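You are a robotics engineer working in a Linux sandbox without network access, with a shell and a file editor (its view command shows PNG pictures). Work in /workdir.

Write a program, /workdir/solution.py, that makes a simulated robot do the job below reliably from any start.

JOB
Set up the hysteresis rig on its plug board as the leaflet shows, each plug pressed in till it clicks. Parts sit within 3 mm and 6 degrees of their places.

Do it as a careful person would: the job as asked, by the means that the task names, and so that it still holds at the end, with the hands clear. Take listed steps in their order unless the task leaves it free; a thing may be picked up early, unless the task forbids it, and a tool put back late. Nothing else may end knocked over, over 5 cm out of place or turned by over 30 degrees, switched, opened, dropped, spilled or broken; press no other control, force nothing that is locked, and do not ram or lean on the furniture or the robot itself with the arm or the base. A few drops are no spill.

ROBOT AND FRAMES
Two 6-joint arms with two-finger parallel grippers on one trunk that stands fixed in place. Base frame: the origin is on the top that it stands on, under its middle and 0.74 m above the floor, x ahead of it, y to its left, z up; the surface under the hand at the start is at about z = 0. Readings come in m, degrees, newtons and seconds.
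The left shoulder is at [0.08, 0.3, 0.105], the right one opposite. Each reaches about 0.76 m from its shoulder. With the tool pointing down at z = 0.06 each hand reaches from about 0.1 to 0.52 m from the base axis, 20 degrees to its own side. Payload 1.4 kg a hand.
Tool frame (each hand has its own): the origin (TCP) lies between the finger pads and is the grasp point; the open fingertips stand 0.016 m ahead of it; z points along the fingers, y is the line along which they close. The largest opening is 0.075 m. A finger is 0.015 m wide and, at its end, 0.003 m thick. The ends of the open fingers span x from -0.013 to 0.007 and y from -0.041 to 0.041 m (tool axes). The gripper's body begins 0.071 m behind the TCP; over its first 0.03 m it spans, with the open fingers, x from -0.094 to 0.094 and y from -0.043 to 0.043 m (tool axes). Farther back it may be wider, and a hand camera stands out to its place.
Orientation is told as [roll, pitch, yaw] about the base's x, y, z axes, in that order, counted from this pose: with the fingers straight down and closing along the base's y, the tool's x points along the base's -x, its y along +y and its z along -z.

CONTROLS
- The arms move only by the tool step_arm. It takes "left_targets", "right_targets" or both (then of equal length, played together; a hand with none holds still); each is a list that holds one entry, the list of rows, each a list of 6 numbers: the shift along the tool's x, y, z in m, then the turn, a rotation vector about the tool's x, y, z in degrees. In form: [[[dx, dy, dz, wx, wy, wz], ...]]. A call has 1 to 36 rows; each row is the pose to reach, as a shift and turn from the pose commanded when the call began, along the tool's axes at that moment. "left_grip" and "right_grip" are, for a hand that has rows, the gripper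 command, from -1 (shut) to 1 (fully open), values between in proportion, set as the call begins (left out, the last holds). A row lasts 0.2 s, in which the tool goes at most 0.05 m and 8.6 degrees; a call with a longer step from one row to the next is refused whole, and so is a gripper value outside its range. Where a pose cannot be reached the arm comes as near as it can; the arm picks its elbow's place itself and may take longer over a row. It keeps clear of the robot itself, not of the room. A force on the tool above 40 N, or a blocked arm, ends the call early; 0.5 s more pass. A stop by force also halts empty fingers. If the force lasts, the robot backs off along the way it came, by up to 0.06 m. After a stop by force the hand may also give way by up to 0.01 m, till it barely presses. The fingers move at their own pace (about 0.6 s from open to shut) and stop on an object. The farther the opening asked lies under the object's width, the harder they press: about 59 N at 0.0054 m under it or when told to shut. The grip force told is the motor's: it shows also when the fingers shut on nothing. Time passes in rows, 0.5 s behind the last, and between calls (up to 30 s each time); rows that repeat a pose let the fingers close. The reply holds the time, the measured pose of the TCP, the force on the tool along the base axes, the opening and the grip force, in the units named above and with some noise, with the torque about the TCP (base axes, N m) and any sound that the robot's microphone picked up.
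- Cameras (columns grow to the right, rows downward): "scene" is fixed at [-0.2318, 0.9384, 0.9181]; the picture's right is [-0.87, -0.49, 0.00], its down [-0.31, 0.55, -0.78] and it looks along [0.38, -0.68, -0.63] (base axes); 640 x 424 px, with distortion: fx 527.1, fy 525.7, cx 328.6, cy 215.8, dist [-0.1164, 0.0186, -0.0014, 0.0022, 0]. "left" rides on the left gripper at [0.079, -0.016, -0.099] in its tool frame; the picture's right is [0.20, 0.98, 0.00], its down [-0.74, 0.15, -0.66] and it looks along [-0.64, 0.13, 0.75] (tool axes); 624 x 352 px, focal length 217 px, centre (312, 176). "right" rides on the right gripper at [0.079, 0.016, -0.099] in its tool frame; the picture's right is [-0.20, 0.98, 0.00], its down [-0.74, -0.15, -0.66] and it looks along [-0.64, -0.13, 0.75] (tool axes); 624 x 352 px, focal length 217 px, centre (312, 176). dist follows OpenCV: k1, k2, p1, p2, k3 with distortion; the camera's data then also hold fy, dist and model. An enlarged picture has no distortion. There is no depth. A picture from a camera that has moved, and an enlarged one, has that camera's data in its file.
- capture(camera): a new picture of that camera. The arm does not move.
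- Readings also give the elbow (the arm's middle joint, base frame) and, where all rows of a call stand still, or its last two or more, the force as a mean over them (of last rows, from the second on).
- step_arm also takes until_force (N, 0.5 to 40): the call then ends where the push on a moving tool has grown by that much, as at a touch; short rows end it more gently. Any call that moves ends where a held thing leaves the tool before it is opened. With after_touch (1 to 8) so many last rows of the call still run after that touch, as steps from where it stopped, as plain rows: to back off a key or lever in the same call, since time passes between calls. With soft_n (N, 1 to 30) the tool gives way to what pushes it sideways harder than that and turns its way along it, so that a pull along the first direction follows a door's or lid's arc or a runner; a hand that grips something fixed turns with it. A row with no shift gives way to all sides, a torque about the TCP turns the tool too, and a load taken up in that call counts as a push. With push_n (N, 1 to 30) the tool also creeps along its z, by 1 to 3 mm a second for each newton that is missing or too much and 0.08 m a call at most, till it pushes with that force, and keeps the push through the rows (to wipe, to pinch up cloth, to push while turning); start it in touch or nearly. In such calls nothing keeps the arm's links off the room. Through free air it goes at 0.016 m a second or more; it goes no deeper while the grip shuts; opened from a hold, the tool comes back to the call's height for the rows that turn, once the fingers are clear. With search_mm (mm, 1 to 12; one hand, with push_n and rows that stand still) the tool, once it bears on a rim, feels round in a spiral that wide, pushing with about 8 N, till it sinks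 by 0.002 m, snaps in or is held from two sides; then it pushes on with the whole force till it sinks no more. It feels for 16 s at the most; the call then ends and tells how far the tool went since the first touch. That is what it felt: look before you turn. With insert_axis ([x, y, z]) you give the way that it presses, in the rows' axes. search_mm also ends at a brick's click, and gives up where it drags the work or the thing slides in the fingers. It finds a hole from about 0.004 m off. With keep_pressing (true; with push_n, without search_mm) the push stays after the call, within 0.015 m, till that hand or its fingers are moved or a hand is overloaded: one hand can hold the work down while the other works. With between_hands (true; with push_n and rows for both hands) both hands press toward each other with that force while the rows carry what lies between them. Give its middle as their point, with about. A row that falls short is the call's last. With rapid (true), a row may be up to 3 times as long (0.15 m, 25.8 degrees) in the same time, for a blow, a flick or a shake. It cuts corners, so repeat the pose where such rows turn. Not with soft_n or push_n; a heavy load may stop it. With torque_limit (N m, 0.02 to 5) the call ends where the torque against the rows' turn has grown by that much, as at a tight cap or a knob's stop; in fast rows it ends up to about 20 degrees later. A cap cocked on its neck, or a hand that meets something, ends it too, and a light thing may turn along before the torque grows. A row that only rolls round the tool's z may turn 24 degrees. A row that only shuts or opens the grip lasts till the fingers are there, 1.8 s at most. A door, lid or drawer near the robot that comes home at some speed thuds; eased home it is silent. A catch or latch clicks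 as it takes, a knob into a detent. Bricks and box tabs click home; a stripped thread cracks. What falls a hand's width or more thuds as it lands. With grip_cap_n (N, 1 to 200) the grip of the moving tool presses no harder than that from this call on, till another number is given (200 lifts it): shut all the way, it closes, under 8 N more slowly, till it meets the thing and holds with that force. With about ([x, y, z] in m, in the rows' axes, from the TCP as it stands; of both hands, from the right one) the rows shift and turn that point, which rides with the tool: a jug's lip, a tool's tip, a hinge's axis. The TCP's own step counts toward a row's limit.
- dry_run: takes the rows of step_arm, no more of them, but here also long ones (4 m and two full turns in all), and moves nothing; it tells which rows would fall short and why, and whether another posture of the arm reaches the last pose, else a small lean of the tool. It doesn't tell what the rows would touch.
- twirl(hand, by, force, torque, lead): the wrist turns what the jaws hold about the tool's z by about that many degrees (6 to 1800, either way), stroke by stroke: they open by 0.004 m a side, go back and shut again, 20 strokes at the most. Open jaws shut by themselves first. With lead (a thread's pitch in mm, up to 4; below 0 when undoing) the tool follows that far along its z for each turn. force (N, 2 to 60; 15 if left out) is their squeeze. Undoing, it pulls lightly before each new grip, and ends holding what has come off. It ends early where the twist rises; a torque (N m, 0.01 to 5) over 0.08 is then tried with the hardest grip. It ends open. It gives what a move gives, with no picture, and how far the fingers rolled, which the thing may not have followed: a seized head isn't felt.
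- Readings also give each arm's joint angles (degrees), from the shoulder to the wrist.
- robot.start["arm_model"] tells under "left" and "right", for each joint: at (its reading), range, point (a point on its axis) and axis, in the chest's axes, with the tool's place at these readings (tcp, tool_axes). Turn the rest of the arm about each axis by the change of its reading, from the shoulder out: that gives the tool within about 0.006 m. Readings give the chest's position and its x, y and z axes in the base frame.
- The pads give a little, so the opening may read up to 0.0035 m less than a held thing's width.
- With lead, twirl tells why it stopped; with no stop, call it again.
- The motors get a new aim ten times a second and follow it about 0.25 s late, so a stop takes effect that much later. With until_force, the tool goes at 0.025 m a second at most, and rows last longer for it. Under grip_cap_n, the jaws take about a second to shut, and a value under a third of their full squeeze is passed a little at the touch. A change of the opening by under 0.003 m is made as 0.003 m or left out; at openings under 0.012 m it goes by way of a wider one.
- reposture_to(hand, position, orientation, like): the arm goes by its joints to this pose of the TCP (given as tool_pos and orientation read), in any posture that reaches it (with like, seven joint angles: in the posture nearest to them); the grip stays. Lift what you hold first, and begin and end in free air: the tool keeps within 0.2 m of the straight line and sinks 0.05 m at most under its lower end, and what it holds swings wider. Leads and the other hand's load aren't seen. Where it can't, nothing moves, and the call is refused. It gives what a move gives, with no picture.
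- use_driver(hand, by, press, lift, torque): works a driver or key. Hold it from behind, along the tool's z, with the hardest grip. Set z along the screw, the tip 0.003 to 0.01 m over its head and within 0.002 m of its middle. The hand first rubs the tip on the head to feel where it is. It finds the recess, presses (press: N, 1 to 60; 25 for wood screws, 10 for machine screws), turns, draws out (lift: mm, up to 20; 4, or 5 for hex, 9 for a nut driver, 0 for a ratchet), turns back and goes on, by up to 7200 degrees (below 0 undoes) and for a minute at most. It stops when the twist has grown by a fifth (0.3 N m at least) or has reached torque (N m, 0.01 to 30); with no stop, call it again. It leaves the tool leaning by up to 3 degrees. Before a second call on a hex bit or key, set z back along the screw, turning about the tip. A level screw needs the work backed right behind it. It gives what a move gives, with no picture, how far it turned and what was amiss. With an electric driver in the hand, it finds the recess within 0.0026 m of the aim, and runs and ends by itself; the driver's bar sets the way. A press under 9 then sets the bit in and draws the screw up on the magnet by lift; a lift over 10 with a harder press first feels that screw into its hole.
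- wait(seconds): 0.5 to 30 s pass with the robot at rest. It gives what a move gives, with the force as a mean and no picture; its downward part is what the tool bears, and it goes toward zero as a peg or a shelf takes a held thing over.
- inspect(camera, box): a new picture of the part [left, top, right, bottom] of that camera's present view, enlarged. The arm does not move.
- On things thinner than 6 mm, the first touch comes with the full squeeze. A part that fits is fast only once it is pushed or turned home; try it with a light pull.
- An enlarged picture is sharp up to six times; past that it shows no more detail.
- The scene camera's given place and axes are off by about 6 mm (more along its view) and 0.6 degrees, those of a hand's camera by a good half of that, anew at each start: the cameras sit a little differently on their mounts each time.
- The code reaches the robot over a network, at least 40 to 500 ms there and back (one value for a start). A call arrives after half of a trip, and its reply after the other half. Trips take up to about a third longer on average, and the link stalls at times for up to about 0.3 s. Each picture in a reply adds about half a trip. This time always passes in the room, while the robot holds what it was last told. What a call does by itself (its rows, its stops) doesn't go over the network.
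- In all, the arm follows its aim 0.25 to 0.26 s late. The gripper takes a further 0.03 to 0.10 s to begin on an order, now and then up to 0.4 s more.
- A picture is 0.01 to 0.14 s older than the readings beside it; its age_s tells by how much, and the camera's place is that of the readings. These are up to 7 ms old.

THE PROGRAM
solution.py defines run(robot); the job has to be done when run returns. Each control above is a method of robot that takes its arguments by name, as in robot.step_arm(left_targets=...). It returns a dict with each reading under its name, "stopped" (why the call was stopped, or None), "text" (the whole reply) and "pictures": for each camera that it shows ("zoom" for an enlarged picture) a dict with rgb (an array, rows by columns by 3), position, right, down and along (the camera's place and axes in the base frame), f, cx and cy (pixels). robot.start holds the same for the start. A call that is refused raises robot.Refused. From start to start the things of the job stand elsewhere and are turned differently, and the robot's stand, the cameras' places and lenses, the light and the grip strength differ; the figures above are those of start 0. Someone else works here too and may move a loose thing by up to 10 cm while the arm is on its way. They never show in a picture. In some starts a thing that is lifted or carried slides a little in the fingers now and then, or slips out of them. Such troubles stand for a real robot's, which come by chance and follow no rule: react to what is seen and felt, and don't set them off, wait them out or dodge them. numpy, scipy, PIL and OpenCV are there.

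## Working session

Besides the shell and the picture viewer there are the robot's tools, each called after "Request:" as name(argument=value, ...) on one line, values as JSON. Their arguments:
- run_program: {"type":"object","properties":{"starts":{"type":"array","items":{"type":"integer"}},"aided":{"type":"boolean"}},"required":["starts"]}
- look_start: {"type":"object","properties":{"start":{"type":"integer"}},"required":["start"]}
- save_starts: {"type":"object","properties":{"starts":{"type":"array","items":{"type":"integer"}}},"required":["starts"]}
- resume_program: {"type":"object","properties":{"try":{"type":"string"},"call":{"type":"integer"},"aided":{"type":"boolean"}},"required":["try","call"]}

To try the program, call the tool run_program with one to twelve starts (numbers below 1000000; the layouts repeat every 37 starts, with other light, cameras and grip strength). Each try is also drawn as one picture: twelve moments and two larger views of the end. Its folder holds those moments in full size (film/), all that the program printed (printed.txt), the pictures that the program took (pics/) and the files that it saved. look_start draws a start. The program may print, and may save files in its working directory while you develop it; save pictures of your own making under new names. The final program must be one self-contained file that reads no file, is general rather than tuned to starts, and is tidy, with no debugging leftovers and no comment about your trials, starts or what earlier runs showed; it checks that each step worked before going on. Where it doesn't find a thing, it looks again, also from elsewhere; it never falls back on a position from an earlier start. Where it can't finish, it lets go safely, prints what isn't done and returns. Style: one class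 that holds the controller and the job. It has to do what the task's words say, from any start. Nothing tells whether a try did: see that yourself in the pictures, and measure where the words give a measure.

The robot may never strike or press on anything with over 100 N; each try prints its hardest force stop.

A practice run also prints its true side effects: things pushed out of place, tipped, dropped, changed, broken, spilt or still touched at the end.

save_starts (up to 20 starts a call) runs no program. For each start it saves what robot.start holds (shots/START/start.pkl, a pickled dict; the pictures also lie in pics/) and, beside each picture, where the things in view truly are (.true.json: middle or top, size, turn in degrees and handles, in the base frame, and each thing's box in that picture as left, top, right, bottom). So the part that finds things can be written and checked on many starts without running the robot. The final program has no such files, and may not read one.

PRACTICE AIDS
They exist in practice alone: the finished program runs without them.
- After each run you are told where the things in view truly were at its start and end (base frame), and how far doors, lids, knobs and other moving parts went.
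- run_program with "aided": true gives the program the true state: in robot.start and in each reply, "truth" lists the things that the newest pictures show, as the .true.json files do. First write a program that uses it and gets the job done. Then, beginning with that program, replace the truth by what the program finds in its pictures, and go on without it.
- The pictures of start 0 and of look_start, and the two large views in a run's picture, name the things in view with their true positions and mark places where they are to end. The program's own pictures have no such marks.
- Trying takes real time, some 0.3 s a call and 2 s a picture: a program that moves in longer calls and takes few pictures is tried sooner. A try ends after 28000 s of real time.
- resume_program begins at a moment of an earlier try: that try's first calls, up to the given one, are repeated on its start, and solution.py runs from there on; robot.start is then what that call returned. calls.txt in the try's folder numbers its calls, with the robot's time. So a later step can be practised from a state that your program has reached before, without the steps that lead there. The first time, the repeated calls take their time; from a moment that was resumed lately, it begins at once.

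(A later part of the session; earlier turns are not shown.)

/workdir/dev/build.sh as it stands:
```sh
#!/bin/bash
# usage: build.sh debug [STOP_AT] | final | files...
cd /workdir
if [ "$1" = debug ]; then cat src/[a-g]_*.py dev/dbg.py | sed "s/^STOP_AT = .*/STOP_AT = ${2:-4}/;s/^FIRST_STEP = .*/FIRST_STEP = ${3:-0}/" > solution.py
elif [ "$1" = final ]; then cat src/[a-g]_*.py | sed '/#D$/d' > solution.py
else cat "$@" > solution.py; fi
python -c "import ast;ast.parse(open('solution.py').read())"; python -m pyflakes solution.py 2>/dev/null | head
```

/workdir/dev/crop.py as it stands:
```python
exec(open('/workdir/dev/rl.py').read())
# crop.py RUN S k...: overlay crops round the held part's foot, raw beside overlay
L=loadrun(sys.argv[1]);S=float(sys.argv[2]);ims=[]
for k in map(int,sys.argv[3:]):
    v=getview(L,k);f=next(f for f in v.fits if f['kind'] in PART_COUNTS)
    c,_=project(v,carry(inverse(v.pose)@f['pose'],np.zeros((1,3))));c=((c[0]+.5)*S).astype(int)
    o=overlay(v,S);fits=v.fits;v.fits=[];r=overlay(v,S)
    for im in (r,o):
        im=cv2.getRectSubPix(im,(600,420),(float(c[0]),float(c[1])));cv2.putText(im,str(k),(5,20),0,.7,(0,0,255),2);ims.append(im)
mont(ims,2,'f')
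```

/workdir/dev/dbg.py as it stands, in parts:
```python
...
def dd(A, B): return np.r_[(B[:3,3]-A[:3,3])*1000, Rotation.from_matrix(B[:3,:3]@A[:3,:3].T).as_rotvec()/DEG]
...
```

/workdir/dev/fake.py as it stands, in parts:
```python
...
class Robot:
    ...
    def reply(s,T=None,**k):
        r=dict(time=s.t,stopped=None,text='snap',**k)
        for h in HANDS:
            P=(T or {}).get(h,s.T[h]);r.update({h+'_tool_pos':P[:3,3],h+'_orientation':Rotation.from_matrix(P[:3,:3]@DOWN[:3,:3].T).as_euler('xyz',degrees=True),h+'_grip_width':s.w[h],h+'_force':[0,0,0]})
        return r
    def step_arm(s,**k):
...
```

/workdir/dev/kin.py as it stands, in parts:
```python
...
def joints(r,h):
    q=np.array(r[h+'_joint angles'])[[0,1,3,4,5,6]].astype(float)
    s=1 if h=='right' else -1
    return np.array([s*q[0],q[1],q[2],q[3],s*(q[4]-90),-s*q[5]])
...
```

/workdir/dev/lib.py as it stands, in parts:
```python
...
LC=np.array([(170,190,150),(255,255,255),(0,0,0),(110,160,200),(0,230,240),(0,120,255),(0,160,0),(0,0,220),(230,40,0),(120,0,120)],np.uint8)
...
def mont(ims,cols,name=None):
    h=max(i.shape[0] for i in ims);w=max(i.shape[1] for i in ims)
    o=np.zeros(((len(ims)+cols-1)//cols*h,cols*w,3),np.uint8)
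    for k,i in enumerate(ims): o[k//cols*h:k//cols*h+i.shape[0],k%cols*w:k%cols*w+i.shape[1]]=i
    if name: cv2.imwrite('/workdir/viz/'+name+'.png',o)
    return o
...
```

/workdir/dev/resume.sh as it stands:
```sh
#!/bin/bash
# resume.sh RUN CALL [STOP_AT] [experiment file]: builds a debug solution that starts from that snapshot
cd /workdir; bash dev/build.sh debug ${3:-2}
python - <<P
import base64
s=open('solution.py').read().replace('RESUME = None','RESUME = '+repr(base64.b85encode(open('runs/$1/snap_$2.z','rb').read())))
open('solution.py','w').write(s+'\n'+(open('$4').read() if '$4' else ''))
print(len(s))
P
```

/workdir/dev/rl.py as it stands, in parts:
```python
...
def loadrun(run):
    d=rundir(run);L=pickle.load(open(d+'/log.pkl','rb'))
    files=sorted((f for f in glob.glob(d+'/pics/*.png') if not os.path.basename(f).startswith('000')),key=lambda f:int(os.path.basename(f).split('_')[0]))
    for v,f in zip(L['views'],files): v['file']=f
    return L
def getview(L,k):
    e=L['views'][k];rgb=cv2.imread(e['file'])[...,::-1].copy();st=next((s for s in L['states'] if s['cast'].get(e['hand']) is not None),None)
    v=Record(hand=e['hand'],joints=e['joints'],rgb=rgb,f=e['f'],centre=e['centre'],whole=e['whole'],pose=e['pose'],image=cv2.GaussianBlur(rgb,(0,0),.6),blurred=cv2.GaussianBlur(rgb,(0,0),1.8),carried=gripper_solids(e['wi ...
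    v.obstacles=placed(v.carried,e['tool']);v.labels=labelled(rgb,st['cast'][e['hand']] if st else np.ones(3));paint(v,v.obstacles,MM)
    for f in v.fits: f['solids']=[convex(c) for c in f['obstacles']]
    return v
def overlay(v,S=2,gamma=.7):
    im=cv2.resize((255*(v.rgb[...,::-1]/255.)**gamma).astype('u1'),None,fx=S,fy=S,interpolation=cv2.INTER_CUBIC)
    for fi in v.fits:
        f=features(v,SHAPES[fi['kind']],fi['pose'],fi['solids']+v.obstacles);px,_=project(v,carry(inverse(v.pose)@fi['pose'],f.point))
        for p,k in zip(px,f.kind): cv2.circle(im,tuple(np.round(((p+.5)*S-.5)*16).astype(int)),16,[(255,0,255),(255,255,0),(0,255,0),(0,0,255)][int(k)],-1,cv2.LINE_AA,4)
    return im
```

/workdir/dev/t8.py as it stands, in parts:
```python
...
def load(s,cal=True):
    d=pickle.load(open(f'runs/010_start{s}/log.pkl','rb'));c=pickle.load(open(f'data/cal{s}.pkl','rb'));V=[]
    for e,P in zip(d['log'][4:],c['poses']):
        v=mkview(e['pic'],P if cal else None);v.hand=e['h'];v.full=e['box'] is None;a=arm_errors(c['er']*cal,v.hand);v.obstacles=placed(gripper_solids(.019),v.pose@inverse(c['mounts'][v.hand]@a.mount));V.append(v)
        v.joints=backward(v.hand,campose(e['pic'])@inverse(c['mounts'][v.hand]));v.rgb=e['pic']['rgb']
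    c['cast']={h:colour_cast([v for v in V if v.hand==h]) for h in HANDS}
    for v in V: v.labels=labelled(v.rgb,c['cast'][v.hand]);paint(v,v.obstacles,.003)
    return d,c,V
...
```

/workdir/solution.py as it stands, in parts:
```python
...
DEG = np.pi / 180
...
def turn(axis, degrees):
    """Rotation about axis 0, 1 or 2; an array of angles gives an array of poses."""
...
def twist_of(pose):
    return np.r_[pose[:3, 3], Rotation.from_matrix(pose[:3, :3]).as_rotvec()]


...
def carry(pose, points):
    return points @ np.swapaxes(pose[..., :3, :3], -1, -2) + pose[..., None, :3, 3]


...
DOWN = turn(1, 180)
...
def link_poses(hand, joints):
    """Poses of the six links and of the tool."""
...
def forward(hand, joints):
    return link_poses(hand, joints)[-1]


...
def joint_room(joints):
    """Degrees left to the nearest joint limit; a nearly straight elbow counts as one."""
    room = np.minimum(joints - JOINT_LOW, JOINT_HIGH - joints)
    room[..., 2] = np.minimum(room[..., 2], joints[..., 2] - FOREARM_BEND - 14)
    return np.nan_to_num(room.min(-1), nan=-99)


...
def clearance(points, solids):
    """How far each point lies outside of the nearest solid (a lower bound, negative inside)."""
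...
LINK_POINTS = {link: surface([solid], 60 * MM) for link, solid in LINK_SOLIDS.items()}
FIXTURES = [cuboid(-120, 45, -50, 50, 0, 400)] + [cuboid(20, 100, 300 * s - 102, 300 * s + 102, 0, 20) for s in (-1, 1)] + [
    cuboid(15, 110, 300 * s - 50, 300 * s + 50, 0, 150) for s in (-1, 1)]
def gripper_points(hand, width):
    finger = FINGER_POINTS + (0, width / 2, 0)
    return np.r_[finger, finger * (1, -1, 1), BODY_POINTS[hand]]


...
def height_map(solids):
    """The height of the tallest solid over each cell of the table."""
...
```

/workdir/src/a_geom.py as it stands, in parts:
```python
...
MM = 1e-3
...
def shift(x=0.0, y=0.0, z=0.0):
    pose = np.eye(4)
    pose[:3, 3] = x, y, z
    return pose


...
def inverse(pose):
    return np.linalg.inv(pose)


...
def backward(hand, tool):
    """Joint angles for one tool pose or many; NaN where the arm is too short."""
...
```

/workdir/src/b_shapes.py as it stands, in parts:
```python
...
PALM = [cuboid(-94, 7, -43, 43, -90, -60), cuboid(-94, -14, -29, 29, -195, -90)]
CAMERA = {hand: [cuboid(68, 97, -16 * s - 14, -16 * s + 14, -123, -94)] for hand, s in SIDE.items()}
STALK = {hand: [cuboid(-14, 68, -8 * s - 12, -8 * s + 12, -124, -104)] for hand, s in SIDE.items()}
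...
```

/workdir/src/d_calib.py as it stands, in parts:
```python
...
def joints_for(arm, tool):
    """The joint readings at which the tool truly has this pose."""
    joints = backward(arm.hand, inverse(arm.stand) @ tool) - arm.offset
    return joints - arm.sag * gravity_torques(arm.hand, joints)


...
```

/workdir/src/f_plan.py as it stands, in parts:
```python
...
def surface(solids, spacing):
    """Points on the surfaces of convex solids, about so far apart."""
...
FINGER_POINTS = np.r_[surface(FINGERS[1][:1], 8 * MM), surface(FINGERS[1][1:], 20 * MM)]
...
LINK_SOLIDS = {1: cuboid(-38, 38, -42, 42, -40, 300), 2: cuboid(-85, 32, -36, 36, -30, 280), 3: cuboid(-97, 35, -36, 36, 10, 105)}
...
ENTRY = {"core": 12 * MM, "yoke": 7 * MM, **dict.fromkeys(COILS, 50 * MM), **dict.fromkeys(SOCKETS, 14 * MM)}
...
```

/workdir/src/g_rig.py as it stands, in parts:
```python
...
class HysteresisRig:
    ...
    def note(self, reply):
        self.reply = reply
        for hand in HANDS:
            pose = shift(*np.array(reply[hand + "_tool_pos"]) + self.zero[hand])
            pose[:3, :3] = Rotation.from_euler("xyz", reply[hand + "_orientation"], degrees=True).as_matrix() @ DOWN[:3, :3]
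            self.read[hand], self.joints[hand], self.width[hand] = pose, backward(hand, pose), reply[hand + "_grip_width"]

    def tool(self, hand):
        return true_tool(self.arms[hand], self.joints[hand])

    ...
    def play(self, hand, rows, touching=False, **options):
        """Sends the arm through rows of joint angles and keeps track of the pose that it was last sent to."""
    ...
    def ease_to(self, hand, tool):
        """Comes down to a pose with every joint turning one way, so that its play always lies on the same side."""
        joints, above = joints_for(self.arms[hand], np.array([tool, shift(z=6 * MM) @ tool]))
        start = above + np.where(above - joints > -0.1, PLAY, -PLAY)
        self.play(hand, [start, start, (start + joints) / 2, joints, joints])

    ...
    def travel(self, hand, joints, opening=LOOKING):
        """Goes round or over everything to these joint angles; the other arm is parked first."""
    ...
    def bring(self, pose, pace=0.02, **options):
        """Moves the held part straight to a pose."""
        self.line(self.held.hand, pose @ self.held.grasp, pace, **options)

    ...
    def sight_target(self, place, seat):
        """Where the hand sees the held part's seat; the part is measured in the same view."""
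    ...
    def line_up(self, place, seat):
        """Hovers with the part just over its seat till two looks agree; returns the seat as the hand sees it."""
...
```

View /workdir/viz/f.png

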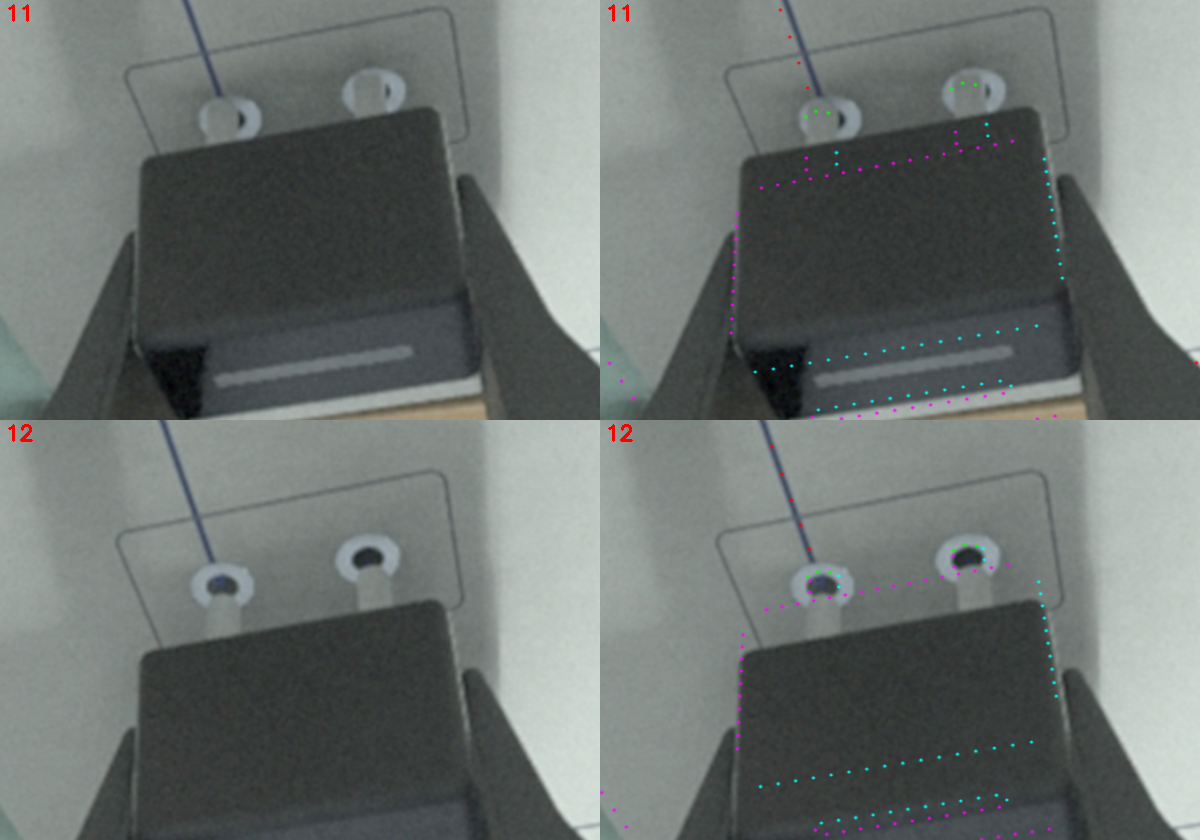

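```bash
cd /workdir && export OMP_NUM_THREADS=1 && ls runs/023_start1/pics/*.png | wc -l; sed -i "s/for v,f in zip(L\['views'\],files)/for v,f in zip(L['views'][::-1],files[::-1])/" dev/rl.py; python dev/crop.py 023_start1 2.5 11 12 && echo ok
```

```text
64
ok
```

View /workdir/viz/f.png

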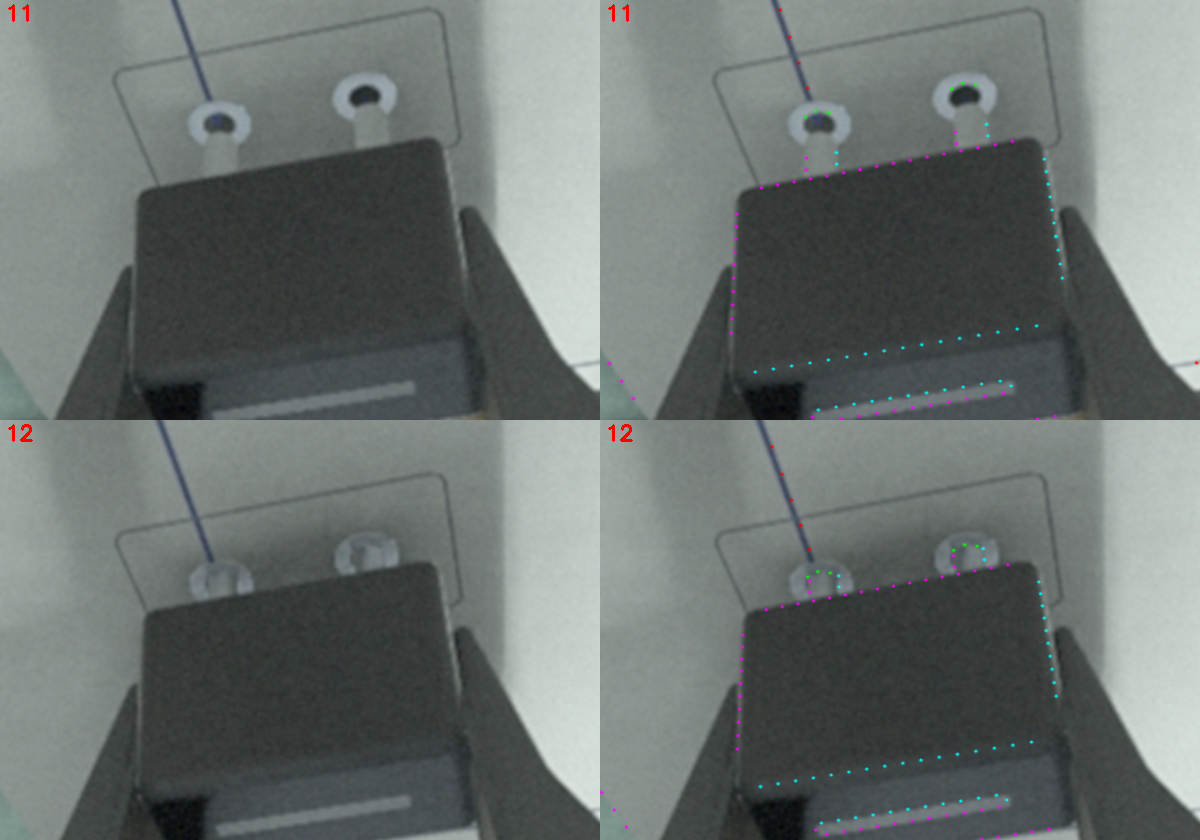

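```bash
cd /workdir && export OMP_NUM_THREADS=1 && cat > dev/x11.py <<'E'
def experiment(rig):
    place = rig.place; hand = rig.held.hand; kind = rig.held.part.kind
    seat, above = inverse(rig.slabs[place.on]) @ place.pose, shift(z=ENTRY[kind] + 0.018)
    rig.travel(hand, joints_for(rig.arms[hand], place.pose @ above @ rig.held.grasp))
    def off(t): return (inverse(t) @ rig.tool(hand) @ inverse(rig.held.grasp) @ shift(z=-.014))[:3, 3] / MM
    for d, mm in [((1.5, 0), 5), ((-1, 2.5), 5), ((-3.5, -1.5), 5), ((1, -2), 5), ((1.5, 0), 3), ((-1, 2.5), 3), ((-3.5, -1.5), 8), ((1.5, 2.5), 8)]:
        target = rig.line_up(place, seat)
        T = target @ shift(*np.array(d) * MM)
        rig.ease_to(hand, T @ shift(z=0.018) @ rig.held.grasp)
        rig.bring(T @ shift(z=0.012), 0.005, touching=True)
        a = off(rig.sight_target(place, seat)); t0 = rig.reply['time']
        axis = (-rig.aim[hand][2, :3]).tolist()
        rig.note(rig.robot.step_arm(**{hand + '_targets': [[[0] * 6] * 2]}, push_n=8, search_mm=mm, insert_axis=axis))
        extra = ' | '.join(l for l in rig.reply['text'].split('\n') if l and not l.startswith(('left_', 'right_', 'chest', 'time')))
        print('S', d, mm, a, '->', off(rig.sight_target(place, seat)), f"{rig.reply['time'] - t0:.0f}s", np.array(rig.reply[hand + '_force']), rig.reply['stopped'], extra, file=rig.out)
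        rig.aim[hand] = rig.read[hand]
        rig.play(hand, [backward(hand, shift(z=h) @ rig.read[hand]) for h in (.005, .01, .015, .02, .025, .025)], True)
        print('S   after lift', dd(rig.aim[hand], rig.read[hand]), file=rig.out)
        rig.aim[hand] = rig.read[hand]
E
bash dev/resume.sh 021_start1 85 2 dev/x11.py
```

```text
305352
```

Request:
resume_program(try="021_start1", call=85)

```text
start 1: the program ran to its end; ended at 354 s after 97 calls; force stops 0; side effects: loop link1 is still touched; picture: runs/024_start1/film.png
truly, at the start (base frame, m): plug board middle [0.38, -0.094, 0.019], turned -86.0 degrees; ferrite core middle [0.446, 0.119, 0.043], turned 159.0 degrees; red coil middle [0.363, 0.267, 0.028], turned 80.0 degrees; blue coil middle [0.285, 0.288, 0.025], turned 87.0 degrees; ferrite yoke middle [0.245, 0.182, 0.019], turned 134.0 degrees; fuse plug middle [0.355, -0.442, 0.027], turned -90.0 degrees; yellow resistor plug middle [0.289, -0.39, 0.027], turned -90.0 degrees; orange resistor plug middle [0.352, -0.284, 0.009], turned -115.0 degrees; capacitor plug middle [0.42, -0.282, 0.009], turned -103.0 degrees; link plug middle [0.289, -0.338, 0.027], turned -90.0 degrees; link plug middle [0.289, -0.442, 0.027], turned -90.0 degrees; link plug middle [0.264, -0.517, 0.009], turned -75.0 degrees; link plug middle [0.421, -0.39, 0.027], turned -90.0 degrees; link plug middle [0.502, -0.325, 0.009], turned 4.0 degrees; plug block middle [0.355, -0.39, 0.01], turned -90.0 degrees; coil board middle [0.355, 0.19, 0.004], turned -90.0 degrees
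truly, at the end (base frame, m): plug board middle [0.38, -0.094, 0.019], turned -86.0 degrees; ferrite core middle [0.446, 0.119, 0.043], turned 159.0 degrees; red coil middle [0.363, 0.267, 0.028], turned 80.0 degrees; blue coil middle [0.285, 0.288, 0.025], turned 87.0 degrees; ferrite yoke middle [0.245, 0.182, 0.019], turned 134.0 degrees; fuse plug middle [0.355, -0.442, 0.027], turned -90.0 degrees; yellow resistor plug middle [0.289, -0.39, 0.027], turned -90.0 degrees; orange resistor plug middle [0.352, -0.284, 0.009], turned -115.0 degrees; capacitor plug middle [0.42, -0.282, 0.009], turned -103.0 degrees; link plug middle [0.289, -0.338, 0.027], turned -90.0 degrees; link plug middle [0.41, -0.007, 0.066], turned 93.0 degrees; link plug middle [0.264, -0.517, 0.009], turned -75.0 degrees; link plug middle [0.421, -0.39, 0.027], turned -90.0 degrees; link plug middle [0.502, -0.325, 0.009], turned 4.0 degrees; blue t-shirt middle [0.287, 0.473, 0.044], its own corners (two of the hem, then the upper outer ends) [[0.193, 0.464, 0.003], [0.297, 0.491, 0.002], [0.206, 0.344, 0.012], [0.218, 0.532, 0.001]], the middle of its top edge [0.397, 0.44, 0.005], 12% lying open; coil board middle [0.355, 0.19, 0.004], turned -90.0 degrees
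done 0 cpu 20
```

```bash
cd /workdir && grep "^S" runs/024_start1/trace.txt
```

```text
S (1.5, 0) 5 [ 2.3 -0.1 -0.8] -> [ 2.   0.3 -0.4] 18s [4.3 1.3 9.3] None right joints allow a turn about the tool's z of: [170.0, -60.0] | the right tool went since the first touch: [-0.0009, -0.0009, 0.0003]
S   after lift [-5.8 -3.4 -6.2 -1.3  1.8 -0.3]
S (-1, 2.5) 5 [-0.2  2.  -0.8] -> [-0.   2.1 -0.4] 18s [3.2 2.1 9.3] None right joints allow a turn about the tool's z of: [170.0, -60.0] | the right tool went since the first touch: [-0.0012, -0.001, 0.0002]
S   after lift [-3.6 -3.5 -5.6 -1.1  1.5 -0.2]
S (-3.5, -1.5) 5 [-2.9 -2.2 -0.7] -> [-2.9 -2.3 -0.3] 18s [ 0.8 -1.5  8. ] None right joints allow a turn about the tool's z of: [170.0, -60.0] | the right tool went since the first touch: [-0.0012, -0.0012, 0.0002]
S   after lift [-5.2 -4.3 -5.1 -1.   1.5 -0.2]
S (1, -2) 5 [ 0.9 -2.  -0.5] -> [ 1.  -2.  -0.2] 18s [4.1 1.9 9.7] None right joints allow a turn about the tool's z of: [170.0, -60.0] | the right tool went since the first touch: [-0.001, -0.0014, 0.0002]
S   after lift [-4.5 -2.5 -4.6 -0.9  1.3  0. ]
S (1.5, 0) 3 [ 1.9 -0.3 -0.3] -> [ 1.9 -0.2 -0.4] 18s [-1.9 -3.4 10.2] None right joints allow a turn about the tool's z of: [170.0, -60.0] | the right tool went since the first touch: [0.0002, 0.0004, 0.0]
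S   after lift [ 4.1  3.9 -6.6  1.1 -0.6  0.7]
S (-1, 2.5) 3 [-1.3  1.8  0. ] -> [-1.6  2.3 -0.3] 18s [-2.6 -1.8 11.4] None right joints allow a turn about the tool's z of: [170.0, -60.0] | the right tool went since the first touch: [0.0001, 0.0006, 0.0]
S   after lift [ 5.4  4.6 -6.3  1.  -0.6  0.2]
S (-3.5, -1.5) 8 [-2.9 -2.  -0.3] -> [-2.7 -1.8 -0. ] 18s [4.2 3.1 9.5] None right joints allow a turn about the tool's z of: [170.0, -60.0] | the right tool went since the first touch: [-0.0007, -0.002, 0.0001]
S   after lift [-5.9 -6.2 -6.3 -1.6  1.6 -0.2]
S (1.5, 2.5) 8 [1.2 4.1 0.1] -> [1.5 4.2 0.1] 18s [2.7 0.9 8.3] None right joints allow a turn about the tool's z of: [170.0, -60.0] | the right tool went since the first touch: [-0.0011, -0.0017, 0.0002]
S   after lift [-6.1 -4.7 -6.1 -1.4  1.9 -0.2]
```

```bash
cd /workdir; awk '$1>=876' runs/018_start2/trace.txt | cut -c1-130; echo; awk '$1>=183 && $1<=194' runs/018_start3/trace.txt | cut -c1-130;  echo; awk '$1>=322 && $1<=327' runs/018_start3/trace.txt | cut -c1-130; echo; awk '$1>=128 && $1<=135' runs/018_start2/trace.txt | cut -c1-130
```

```text
877   move r 5  [ 0.  -0.2  0.6 -0.1 -0.1 -0.1] F [ 0.3 -0.1  0.7] w17.2  
878   move r 4 T [-0.7  0.2  2.6  0.2  0.  -0.1] F [1.3 0.5 6.8] w17.2  
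878 feel height=6 lag=2.57
880   move r 5 T [-0.5  0.1  5.5  0.4  0.   0.6] F [ 1.8 -0.4 11.9] w17.2  
881   move r 3 T [-0.8  0.3  8.3  0.7  0.1  0.7] F [ 3.2  0.5 19.7] w17.2  
883   move r 3 T [-1.9 -0.2 10.7  0.7  0.3  0.7] F [ 2.2 -1.2 24.8] w17.2  
884   move r 3 T [-3.  -0.5 11.8  0.4  0.5  0.8] F [ 1.8 -3.  27.7] w17.2  
885   move r 3 T [-3.4 -0.8 13.2  0.4  0.5  0.8] F [ 4.8 -0.3 32.4] w17.2  
886   move r 3 T [-1.1  0.6 22.   1.3 -0.4  1.2] F [ 1.6 -2.2 13.6] w17.2 stopped in row 3 (right hand): the force on the tool pas
886 TROUBLE the arm was stopped: stopped in row 3 (right hand): the force on the tool passed its limit at 41 N (the readings are f

183   move r 5  [ 0.  -0.1 -0.3 -0.2 -0.   0.1] F [0.7 1.1 1.5] w17.1  
184   move r 4 T [-0.9  0.4  2.8  0.   0.   0.1] F [1.3 0.2 6.4] w17.1  
184 feel height=6 lag=2.76
186   move r 5 T [-0.8 -0.2  6.1  0.2 -0.3 -0. ] F [ 2.7  1.3 16.1] w17.1  
187   move r 3 T [-1.1  0.3  8.5  0.4 -0.3  0. ] F [ 4.3  0.6 20. ] w17.1  
188   move r 3 T [-2.8 -0.4 10.4  0.4 -0.  -0. ] F [ 2.4 -0.2 25.1] w17.1  
189   move r 3 T [-3.5  0.1 12.4  0.5 -0.   0.1] F [ 3.8 -0.5 29.3] w17.1  
190   move r 3 T [-4.1 -0.1 13.   0.4  0.1  0.1] F [ 3.5  1.3 31.8] w17.1  
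192   move r 3 T [-4.3  0.2 15.6  0.4  0.2  0.1] F [ 4.6  0.1 36.2] w17.1  
192 press depth=26 clicked=False force=[ 4.6  0.1 36.2] lag=15.6
193   move r 4 T [-0.3  0.3  0.6  0.5 -0.1  0. ] F [-5.5 -2.   0.7] w17.1  heard: snap
194   move r 1 T [-0.2  0.7 -0.6  0.4  0.1 -0.2] F [-3.3 -0.4 -0.1] w32.1  

323   move r 13 T [-0.8 -0.1  3.1  0.8  0.2  0.3] F [ 0.8 -5.   3.1] w35.2  
323 ring height=6 lag=3.07
324   move r 5 T [-1.2  0.2  6.2  1.3 -0.1  0.4] F [ -2.7 -14.8  13.3] w35.2  heard: snap
324 press depth=9 clicked=True force=[ -2.7 -14.8  13.3] lag=6.15
325   move r 2 T [-1.   0.6  2.9  1.  -0.3  0.4] F [ -2.2 -10.6   5.2] w35.2  
326   move r 1 T [ 0.5  0.9  2.7  0.9 -0.5  0.2] F [ 0.8 -3.9  4.7] w50.0  

129   move r 4 T [ 0.8 -0.4  2.3 -0.1  0.   0.3] F [2.9 4.9 4.3] w35.2  
129 feel height=6 lag=2.33
130   move r 5 T [-1.2  0.2  6.3  0.3 -0.1  0.3] F [ 1.3  0.2 11.6] w35.2  
131   move r 3 T [-1.4 -0.1  9.8  0.6 -0.1  0.3] F [ 0.3 -1.5 14.6] w35.2  
133   move r 3 T [-1.6 -0.2 10.9  0.7 -0.1  0.3] F [-0.8 -3.6 13.4] w35.2  heard: snap
133 press depth=17 clicked=True force=[-0.8 -3.6 13.4] lag=10.9
134   move r 3 T [-1.2  0.5  0.3  0.2  0.1  0.3] F [-4.1 -7.8 -3.3] w35.2  
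135   move r 1 T [-1.   0.   0.2  0.3  0.1  0.2] F [1.1 2.5 0.3] w50.2  
```

```bash
cd /workdir && export OMP_NUM_THREADS=1 && grep " fit.*white" runs/018_start2/trace.txt runs/018_start3/trace.txt | cut -c9-140
```

```text
_start2/trace.txt:470  fit 127  white 0.48 n70 c0.73 [ 0.6 -1.   0.5  0.  -0.1 -0.2]
_start2/trace.txt:472  fit 128  white 0.52 n70 c0.73 [ 0.1 -0.1  0.5  0.  -0.1  0.1]
_start2/trace.txt:476  fit 129  white 0.28 n57 c0.23 [-2.1  1.9  0.3  0.   0.   0.2]
_start2/trace.txt:576  fit 184 held(0.10) white 0.53 n66 c0.57 [ 0.3  1.1  0.  -1.8 -1.   0.2]
_start2/trace.txt:594  fit 185  white 0.33 n3 c1.00 [-0.5 -0.2 -0.   0.  -0.   0.3]
_start3/trace.txt:332  fit 110  white 0.69 n76 c0.92 [-0.1  0.2 -0.   0.4  0.1 -0.9]
_start3/trace.txt:333  fit 111  white 0.70 n76 c0.83 [-0.2  0.1 -0.   0.1  0.2  0.3]
_start3/trace.txt:337  fit 112  white 0.47 n57 c0.71 [ 0.6 -0.5  0.2  0.3  0.2 -0.6]
_start3/trace.txt:339  fit 113 held(0.12) white 0.62 n55 c0.65 [ 0.1 -0.  -0.3  2.8 -0.4  0.2]
_start3/trace.txt:346  fit 114 held(0.00) white 0.45 n57 c0.47 [ 0.1 -0.   0.1 -0.   0.   0.1]
_start3/trace.txt:348  fit 115 held(0.04) white 0.33 n72 c0.07 [-0.   0.   0.   0.1 -0.1  0.2]
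_start3/trace.txt:441  fit 170 held(0.08) white 0.35 n64 c0.36 [-0.5 -1.  -1.7  0.1 -0.1  0.2]
```

```bash
cd /workdir && export OMP_NUM_THREADS=1 && cat > dev/lab.py <<'E'
exec(open('/workdir/dev/rl.py').read())
# lab.py RUN:k ...: overlay beside colour labels
ims=[]
for a in sys.argv[1:]:
    r,k=a.split(':');v=getview(loadrun(r),int(k));im=overlay(v,1,1);cv2.putText(im,a,(5,20),0,.6,(0,0,255),2);ims+=[im,LC[np.minimum(v.labels,9)]]
mont(ims,2,'f')
E
python dev/lab.py 018_start2:129 018_start2:185 018_start3:115 && echo ok
```

```text
ok
```

View /workdir/viz/f.png

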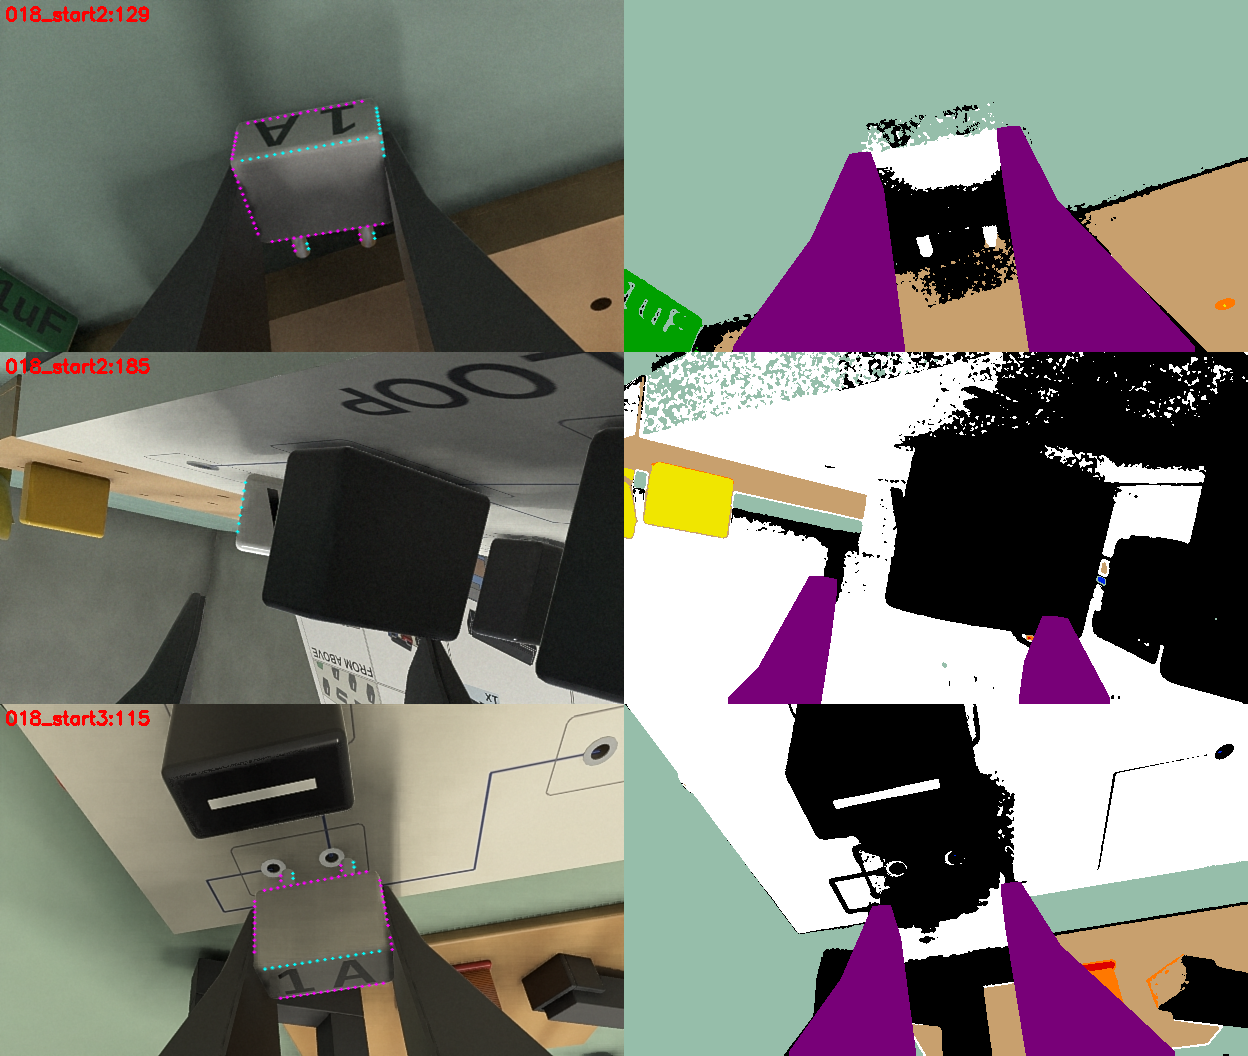

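```bash
cd /workdir && awk '$1>=372' runs/018_start5/trace.txt | cut -c1-260
```

```text
372   move r 5  [-0.   1.2 -0.9  0.1  0.2 -0.3] F [-1.1  0.1 -2.2] w50.0  
372  fit 149  board 0.82 n165 c1.00 [ 0.4 -0.1  0.5  0.1 -0.4  0. ]
372  fit 149  link 0.85 n93 c1.00 [ 0.4  0.1 -0.1 -0.   0.1  0.5]
372 placed link on=board goal=True clicked=True miss=[-0.1  0.4 -0.1 -0.1 -0.   0.5]
372 pick link hand=right cost=5.1 tool=[ 187 -378   18] z[ 0.6  0.3 -0.7] x[-0.6 -0.3 -0.7] width=0.036 gap=0.0045 on=None
383   move r 20  [-1.   0.1 -0.8  0.1  0.8  0. ] F [ 0.7 -1.4  0.7] w44.9  
383  fit 150  link 0.72 n86 c0.83 [ 0.1  0.1 -0.   0.3 -0.3 -0.4]
385   move r 3  [-4.7 -1.6  4.   0.   0.6  0.5] F [-1.5 -1.4  0.7] w44.9  right hand out of reach, approached as far as the arm can: row 2 (row 2: the arm would meet the robot's body; short by 0.006 m and 0.0 degrees)
385  fit 151  link 0.60 n93 c0.86 [-0.1  0.4 -0.4  0.2 -0.2  0.4]
386   move r 2  [-6.3 -2.4  6.1  0.1  0.5 -0. ] F [-1.4 -1.9  1. ] w44.9  right hand out of reach, approached as far as the arm can: row 1 (row 1: the arm would meet the robot's body; short by 0.004 m and 0.0 degrees)
386   move r 5 T [-20.3  -9.4  21.3  -0.1   0.6  -0.3] F [-0.8 -2.5  1.2] w44.9  right hand out of reach, approached as far as the arm can: row 1 (row 1: the arm would meet the robot's body; short by 0.007 m and 0.0 degrees)
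386 TROUBLE the fingers do not get round the link plug
388   move r 5  [-15.5  -7.5  19.6  -0.   -0.   -0.7] F [ 0.7  1.3 -1.3] w44.9  right hand out of reach, approached as far as the arm can: row 4 (row 4: joint 6 at its end (1 is at the shoulder); short by 0.004 m and 0.0 degrees)
388 TROUBLE the arm fell short
```

```bash
cd /workdir && export OMP_NUM_THREADS=1 && cat > dev/x12.py <<'E'
def experiment(rig):
    hand = 'right'; rng = np.random.default_rng(0); data = []
    rig.play(hand, np.linspace(rig.joints[hand], (0, -15, 110, 70, 0, 0), 14)[1:], True)
    q0 = backward(hand, rig.aim[hand]); low = height_map([]) 
    while len(data) < 700:
        T = shift(rng.uniform(0.05, 0.3), rng.uniform(-0.55, 0.0), rng.uniform(0.015, 0.12)) @ turn(2, rng.uniform(0, 360)) @ turn(0, rng.uniform(0, 60)) @ turn(2, rng.uniform(0, 360)) @ DOWN
        q = backward(hand, T)
        if joint_room(q) < 3: continue
        P = carry(T, gripper_points(hand, .075))
        if P[:, 2].min() < 0: continue
        if clearance(np.concatenate([P] + [carry(link_poses(hand, q)[k], LINK_POINTS[k]) for k in (2, 3)]), FIXTURES).min() > 0.028 and rng.random() < 0.85: continue
        rows = [(twist_of(inverse(rig.aim[hand]) @ p) / (1, 1, 1, DEG, DEG, DEG)).tolist() for p in forward(hand, np.linspace(q0, q, 6)[1:])]
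        try: r = rig.robot.dry_run(right_targets=[rows])
        except rig.robot.Refused as e: print('ref', e); continue
        data.append((q, r['text']))
        if len(data) == 1: print(r.keys())
    pickle.dump(data, open('dry.pkl', 'wb'))
E
bash dev/build.sh debug; cat dev/x12.py >> solution.py
```

```text
(no output)
```

Request:
run_program(starts=[5])

```text
start 5: the program ran to its end; ended at 66 s after 701 calls; force stops 0; side effects: none; picture: runs/025_start5/film.png
truly, at the start (base frame, m): plug board middle [0.364, 0.017, 0.019], turned -88.0 degrees; ferrite core middle [0.427, 0.338, 0.043], turned -150.0 degrees; red coil middle [0.423, 0.252, 0.028], turned 73.0 degrees; blue coil middle [0.348, 0.337, 0.028], turned -92.0 degrees; ferrite yoke middle [0.259, 0.323, 0.022], turned -57.0 degrees; fuse plug middle [0.355, -0.342, 0.027], turned -90.0 degrees; yellow resistor plug middle [0.289, -0.29, 0.027], turned -90.0 degrees; orange resistor plug middle [0.421, -0.238, 0.027], turned -90.0 degrees; capacitor plug middle [0.245, -0.188, 0.009], turned 176.0 degrees; link plug middle [0.23, -0.253, 0.009], turned 89.0 degrees; link plug middle [0.207, -0.369, 0.009], turned 115.0 degrees; link plug middle [0.355, -0.29, 0.027], turned -90.0 degrees; link plug middle [0.421, -0.29, 0.027], turned -90.0 degrees; link plug middle [0.303, -0.411, 0.009], turned -155.0 degrees; plug block middle [0.355, -0.29, 0.01], turned -90.0 degrees; coil board middle [0.342, 0.295, 0.004], turned -92.0 degrees
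truly, at the end (base frame, m): plug board middle [0.364, 0.017, 0.019], turned -88.0 degrees; ferrite core middle [0.427, 0.338, 0.043], turned -150.0 degrees; red coil middle [0.423, 0.252, 0.028], turned 73.0 degrees; blue coil middle [0.348, 0.337, 0.028], turned -92.0 degrees; ferrite yoke middle [0.259, 0.323, 0.022], turned -57.0 degrees; fuse plug middle [0.355, -0.342, 0.027], turned -90.0 degrees; yellow resistor plug middle [0.289, -0.29, 0.027], turned -90.0 degrees; orange resistor plug middle [0.421, -0.238, 0.027], turned -90.0 degrees; capacitor plug middle [0.245, -0.188, 0.009], turned 176.0 degrees; link plug middle [0.23, -0.253, 0.009], turned 89.0 degrees; link plug middle [0.207, -0.369, 0.009], turned 115.0 degrees; link plug middle [0.355, -0.29, 0.027], turned -90.0 degrees; link plug middle [0.421, -0.29, 0.027], turned -90.0 degrees; link plug middle [0.303, -0.411, 0.009], turned -155.0 degrees; coil board middle [0.342, 0.295, 0.004], turned -92.0 degrees; plug block middle [0.355, -0.29, 0.01], turned -90.0 degrees
dict_keys(['stopped', 'text', 'every row is in reach', 'pictures'])
done 0 cpu 5
```

```bash
cd /workdir && python - <<'E'
import pickle,collections,re
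D=pickle.load(open('runs/025_start5/dry.pkl','rb'))
c=collections.Counter(re.sub(r'-?[\d.]+','#',t) for q,t in D)
for k,v in c.most_common(8): print(v,k[:400])
print([t for q,t in D if 'body' in t][:3])
E
```

```text
430 every row is in reach
99 right hand would fall short: row # (row #: the arm would meet the robot's body; short by # m and # degrees; no clear posture reaches the last pose from here; it does with the tool turned by [#, #, #] degrees about the base axes)
57 right hand would fall short: row #, # (row #: the arm would meet the robot's body; short by # m and # degrees; no clear posture reaches the last pose from here)
38 right hand would fall short: row # (row #: the arm would meet the robot's body; short by # m and # degrees; no clear posture reaches the last pose from here)
34 right hand would fall short: row #, # (row #: the arm would meet the robot's body; short by # m and # degrees; no clear posture reaches the last pose from here; it does with the tool turned by [#, #, #] degrees about the base axes)
17 right hand would fall short: row #, #, # (row #: the arm would meet the robot's body; short by # m and # degrees; no clear posture reaches the last pose from here)
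15 right hand would fall short: row # (row #: joint # at its end (# is at the shoulder); short by # m and # degrees; another posture of the arm reaches the last pose)
5 right hand would fall short: row #, #, # (row #: the arm would meet the robot's body; short by # m and # degrees; no clear posture reaches the last pose from here; it does with the tool turned by [#, #, #] degrees about the base axes)
["right hand would fall short: row 3, 4, 5 (row 3: the arm would meet the robot's body; short by 0.005 m and 1.0 degrees; no clear posture reaches the last pose from here; it does with the tool turned by [15.0, 25.0, 6.0] degrees about the base axes)", "right hand would fall short: row 4, 5 (row 4: the arm would meet the robot's body; short by 0.005 m and 0.0 degrees; no clear posture reaches the last pose from here; it does with the tool turned by [0.0, 15.0, -3.0] degrees about the base axes)", "right hand would fall short: row 4, 5 (row 4: the arm would meet the robot's body; short by 0.028 m and 21.0 degrees; no clear posture reaches the last pose from here)"]
```

```bash
cd /workdir && export OMP_NUM_THREADS=1 && cat > dev/c3.py <<'E'
exec(open('/workdir/dev/lib.py').read())
import re
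D=pickle.load(open('/workdir/runs/025_start5/dry.pkl','rb'));h='right'
D=[(q,t) for q,t in D if 'at its end' not in t]
Q=np.array([q for q,t in D]);bad=np.array([bool(re.search(r'5 \(row',t)) for q,t in D]);short=np.array([float(re.search(r'short by ([\d.]+)',t).group(1)) if b else 0 for (q,t),b in zip(D,bad)])
Ls=link_poses(h,Q)
def boxd(P,lo,hi):
    d=np.maximum(np.array(lo)*MM-P,P-np.array(hi)*MM);return (np.linalg.norm(np.maximum(d,0),axis=-1)+np.minimum(d.max(-1),0)).min(-1)/MM
parts=dict(fing=carry(Ls[-1],np.r_[FINGER_POINTS+(0,.0375,0),(FINGER_POINTS+(0,.0375,0))*(1,-1,1)]),palm=carry(Ls[-1],surface(PALM,.015)),cam=carry(Ls[-1],surface(CAMERA[h]+STALK[h],.01)),l3=carry(Ls[3],surface([LINK_SOLIDS[3]],.02)))
if __name__=='__main__':
  F={}
  for n,P in parts.items():
    F[n+'-base']=boxd(P,(15,-350,0),(110,-250,150));F[n+'-plate']=boxd(P,(20,-402,0),(100,-198,20));F[n+'-pole']=boxd(P,(-120,-50,0),(45,50,400))
    F[n+'-upper']=boxd(carry(inverse(Ls[1]),P),(-38,-42,-40),(38,42,300))
  names=list(F);X=np.array([F[n] for n in names]).T
  print(bad.sum(),len(bad))
  for n in names:
    g=np.sort(F[n][~bad]);print(n,'ok lowest',g[:6].round(),'bad below 2nd-lowest ok',(F[n][bad]<g[1]).sum())
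  th=np.sort(X[~bad],0)[1];rest=bad&~(X<th).any(1);print('unexplained',rest.sum())
  for i in np.flatnonzero(rest)[:25]:
    o=np.argsort(X[i]-th)[:3];print(short[i],[(names[k],round(X[i,k])) for k in o])
E
python dev/c3.py
```

```text
252 682
fing-base ok lowest [-8. -7. -5. -3. -3. -3.] bad below 2nd-lowest ok 103
fing-plate ok lowest [10. 13. 14. 15. 15. 16.] bad below 2nd-lowest ok 55
fing-pole ok lowest [-33. -31. -31. -29. -28. -26.] bad below 2nd-lowest ok 6
fing-upper ok lowest [-7. -6. -5. -4. -3. -3.] bad below 2nd-lowest ok 123
palm-base ok lowest [-1.  1.  2.  4.  5.  6.] bad below 2nd-lowest ok 98
palm-plate ok lowest [33. 37. 41. 43. 50. 52.] bad below 2nd-lowest ok 16
palm-pole ok lowest [-44. -35. -32. -32. -31. -30.] bad below 2nd-lowest ok 4
palm-upper ok lowest [ 4.  4.  4.  7.  9. 11.] bad below 2nd-lowest ok 108
cam-base ok lowest [-7. -4. -3. -2. -2. -1.] bad below 2nd-lowest ok 66
cam-plate ok lowest [27. 37. 39. 40. 50. 51.] bad below 2nd-lowest ok 5
cam-pole ok lowest [-41. -38. -33. -32. -31. -29.] bad below 2nd-lowest ok 5
cam-upper ok lowest [-8. -7. -7. -6. -5. -5.] bad below 2nd-lowest ok 95
l3-base ok lowest [ 1.  3.  4. 12. 15. 16.] bad below 2nd-lowest ok 15
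l3-plate ok lowest [ 73.  85.  93.  94.  95. 103.] bad below 2nd-lowest ok 4
l3-pole ok lowest [-50. -45. -40. -38. -37. -37.] bad below 2nd-lowest ok 3
l3-upper ok lowest [ 8.  9. 13. 24. 29. 32.] bad below 2nd-lowest ok 16
unexplained 21
0.054 [('fing-plate', 47), ('fing-upper', 31), ('palm-upper', 49)]
0.009 [('fing-base', -6), ('fing-upper', -4), ('palm-base', 7)]
0.024 [('cam-pole', -32), ('fing-pole', -21), ('palm-pole', -23)]
0.001 [('fing-base', -5), ('fing-upper', -1), ('palm-base', 7)]
0.007 [('fing-upper', -6), ('palm-upper', 11), ('fing-base', 11)]
0.016 [('cam-upper', -7), ('cam-base', -1), ('fing-plate', 27)]
0.012 [('fing-pole', -23), ('palm-pole', -8), ('l3-pole', 1)]
0.008 [('fing-upper', -5), ('fing-base', -1), ('palm-upper', 28)]
0.013 [('fing-plate', 22), ('cam-upper', 8), ('cam-base', 35)]
0.006 [('fing-upper', -2), ('palm-upper', 19), ('fing-base', 8)]
0.006 [('fing-upper', 0), ('fing-base', 0), ('palm-upper', 11)]
0.004 [('fing-plate', 14), ('fing-base', -4), ('palm-base', 6)]
0.015 [('cam-pole', -32), ('fing-pole', -6), ('palm-pole', -3)]
0.02 [('cam-base', 0), ('cam-upper', -4), ('cam-plate', 102)]
0.009 [('fing-pole', -19), ('palm-pole', -7), ('l3-pole', 30)]
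0.009 [('fing-upper', -4), ('fing-base', -4), ('palm-upper', 37)]
0.005 [('fing-plate', 36), ('fing-base', 27), ('fing-upper', 30)]
0.02 [('fing-plate', 24), ('cam-upper', 4), ('l3-pole', -33)]
0.018 [('cam-base', -3), ('cam-upper', -2), ('cam-plate', 91)]
0.013 [('fing-upper', -6), ('palm-upper', 8), ('fing-base', 9)]
0.012 [('fing-pole', -30), ('palm-pole', -27), ('l3-pole', -26)]
```

```bash
cd /workdir && export OMP_NUM_THREADS=1 && cat > dev/c4.py <<'E'
__name__='x'
exec(open('/workdir/dev/c3.py').read())
P=np.concatenate([carry(Ls[-1],gripper_points(h,.075)),carry(Ls[3],LINK_POINTS[3])],1)
U=carry(inverse(Ls[1]),P)/MM;B=(P-(0.06,-.3,0))/MM;C=P/MM
def pred(p):
    up=(abs(U-(0,0,130))<(p[0],p[1],175)).all(2).any(1)
    col=((np.hypot(B[...,0]-p[7],B[...,1])<p[2])&(B[...,2]<p[3])).any(1)
    pl=(abs(B)<(p[4],p[5],p[6])).all(2).any(1)
    pole=(np.hypot(C[...,0]-p[8],C[...,1])<p[9]).any(1)
    return up|col|pl|pole
def loss(p):
    x=pred(p);return 4*(bad&~x).sum()+(~bad&x).sum()
p=np.array([50,54,65,160,60,125,40,0,-20,60.])
for r in range(4):
    for k in range(len(p)):
        p=min((p+d*np.eye(len(p))[k] for d in (0,-16,-8,-4,-2,2,4,8,16)),key=loss)
    x=pred(p);print(p,(bad&~x).sum(),(~bad&x).sum())
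for i in np.flatnonzero(bad&~x): print(short[i],Q[i].round(),Ls[-1][i][:3,3]*1e3,D[i][1][28:45])
E
python dev/c4.py
```

```text
[ 34.  38.  49. 152.  44. 121.  40.   4. -28.  44.] 6 43
[ 36.  34.  33. 152.  42. 121.  40.   4. -36.  42.] 6 25
[ 36.  32.  33. 152.  42. 121.  40.   4. -36.  42.] 6 23
[ 36.  32.  33. 152.  42. 121.  40.   4. -36.  42.] 6 23
0.054 [ 85. -36. 144.  59. -17.  97.] [  67.85 -120.28   64.92]  row 5 (row 5: th
0.001 [ 89. -23. 137.  83.  32.  22.] [ 163.52 -232.43  117.84]  row 5 (row 5: th
0.012 [ 85.  16. 109.  63.   1.  -3.] [ 82.09 -48.33  36.28]  row 5 (row 5: th
0.009 [ 80.  32.  97.  81. -11.  23.] [ 84.86 -66.66  31.72]  row 5 (row 5: th
0.005 [-73. -15. 132.  79.  -9. 103.] [  86.96 -438.98   64.27]  row 5 (row 5: th
0.012 [ 91. -10. 137.  47.  -3.  76.] [ 89.56 -79.54  24.12]  row 5 (row 5: th
```

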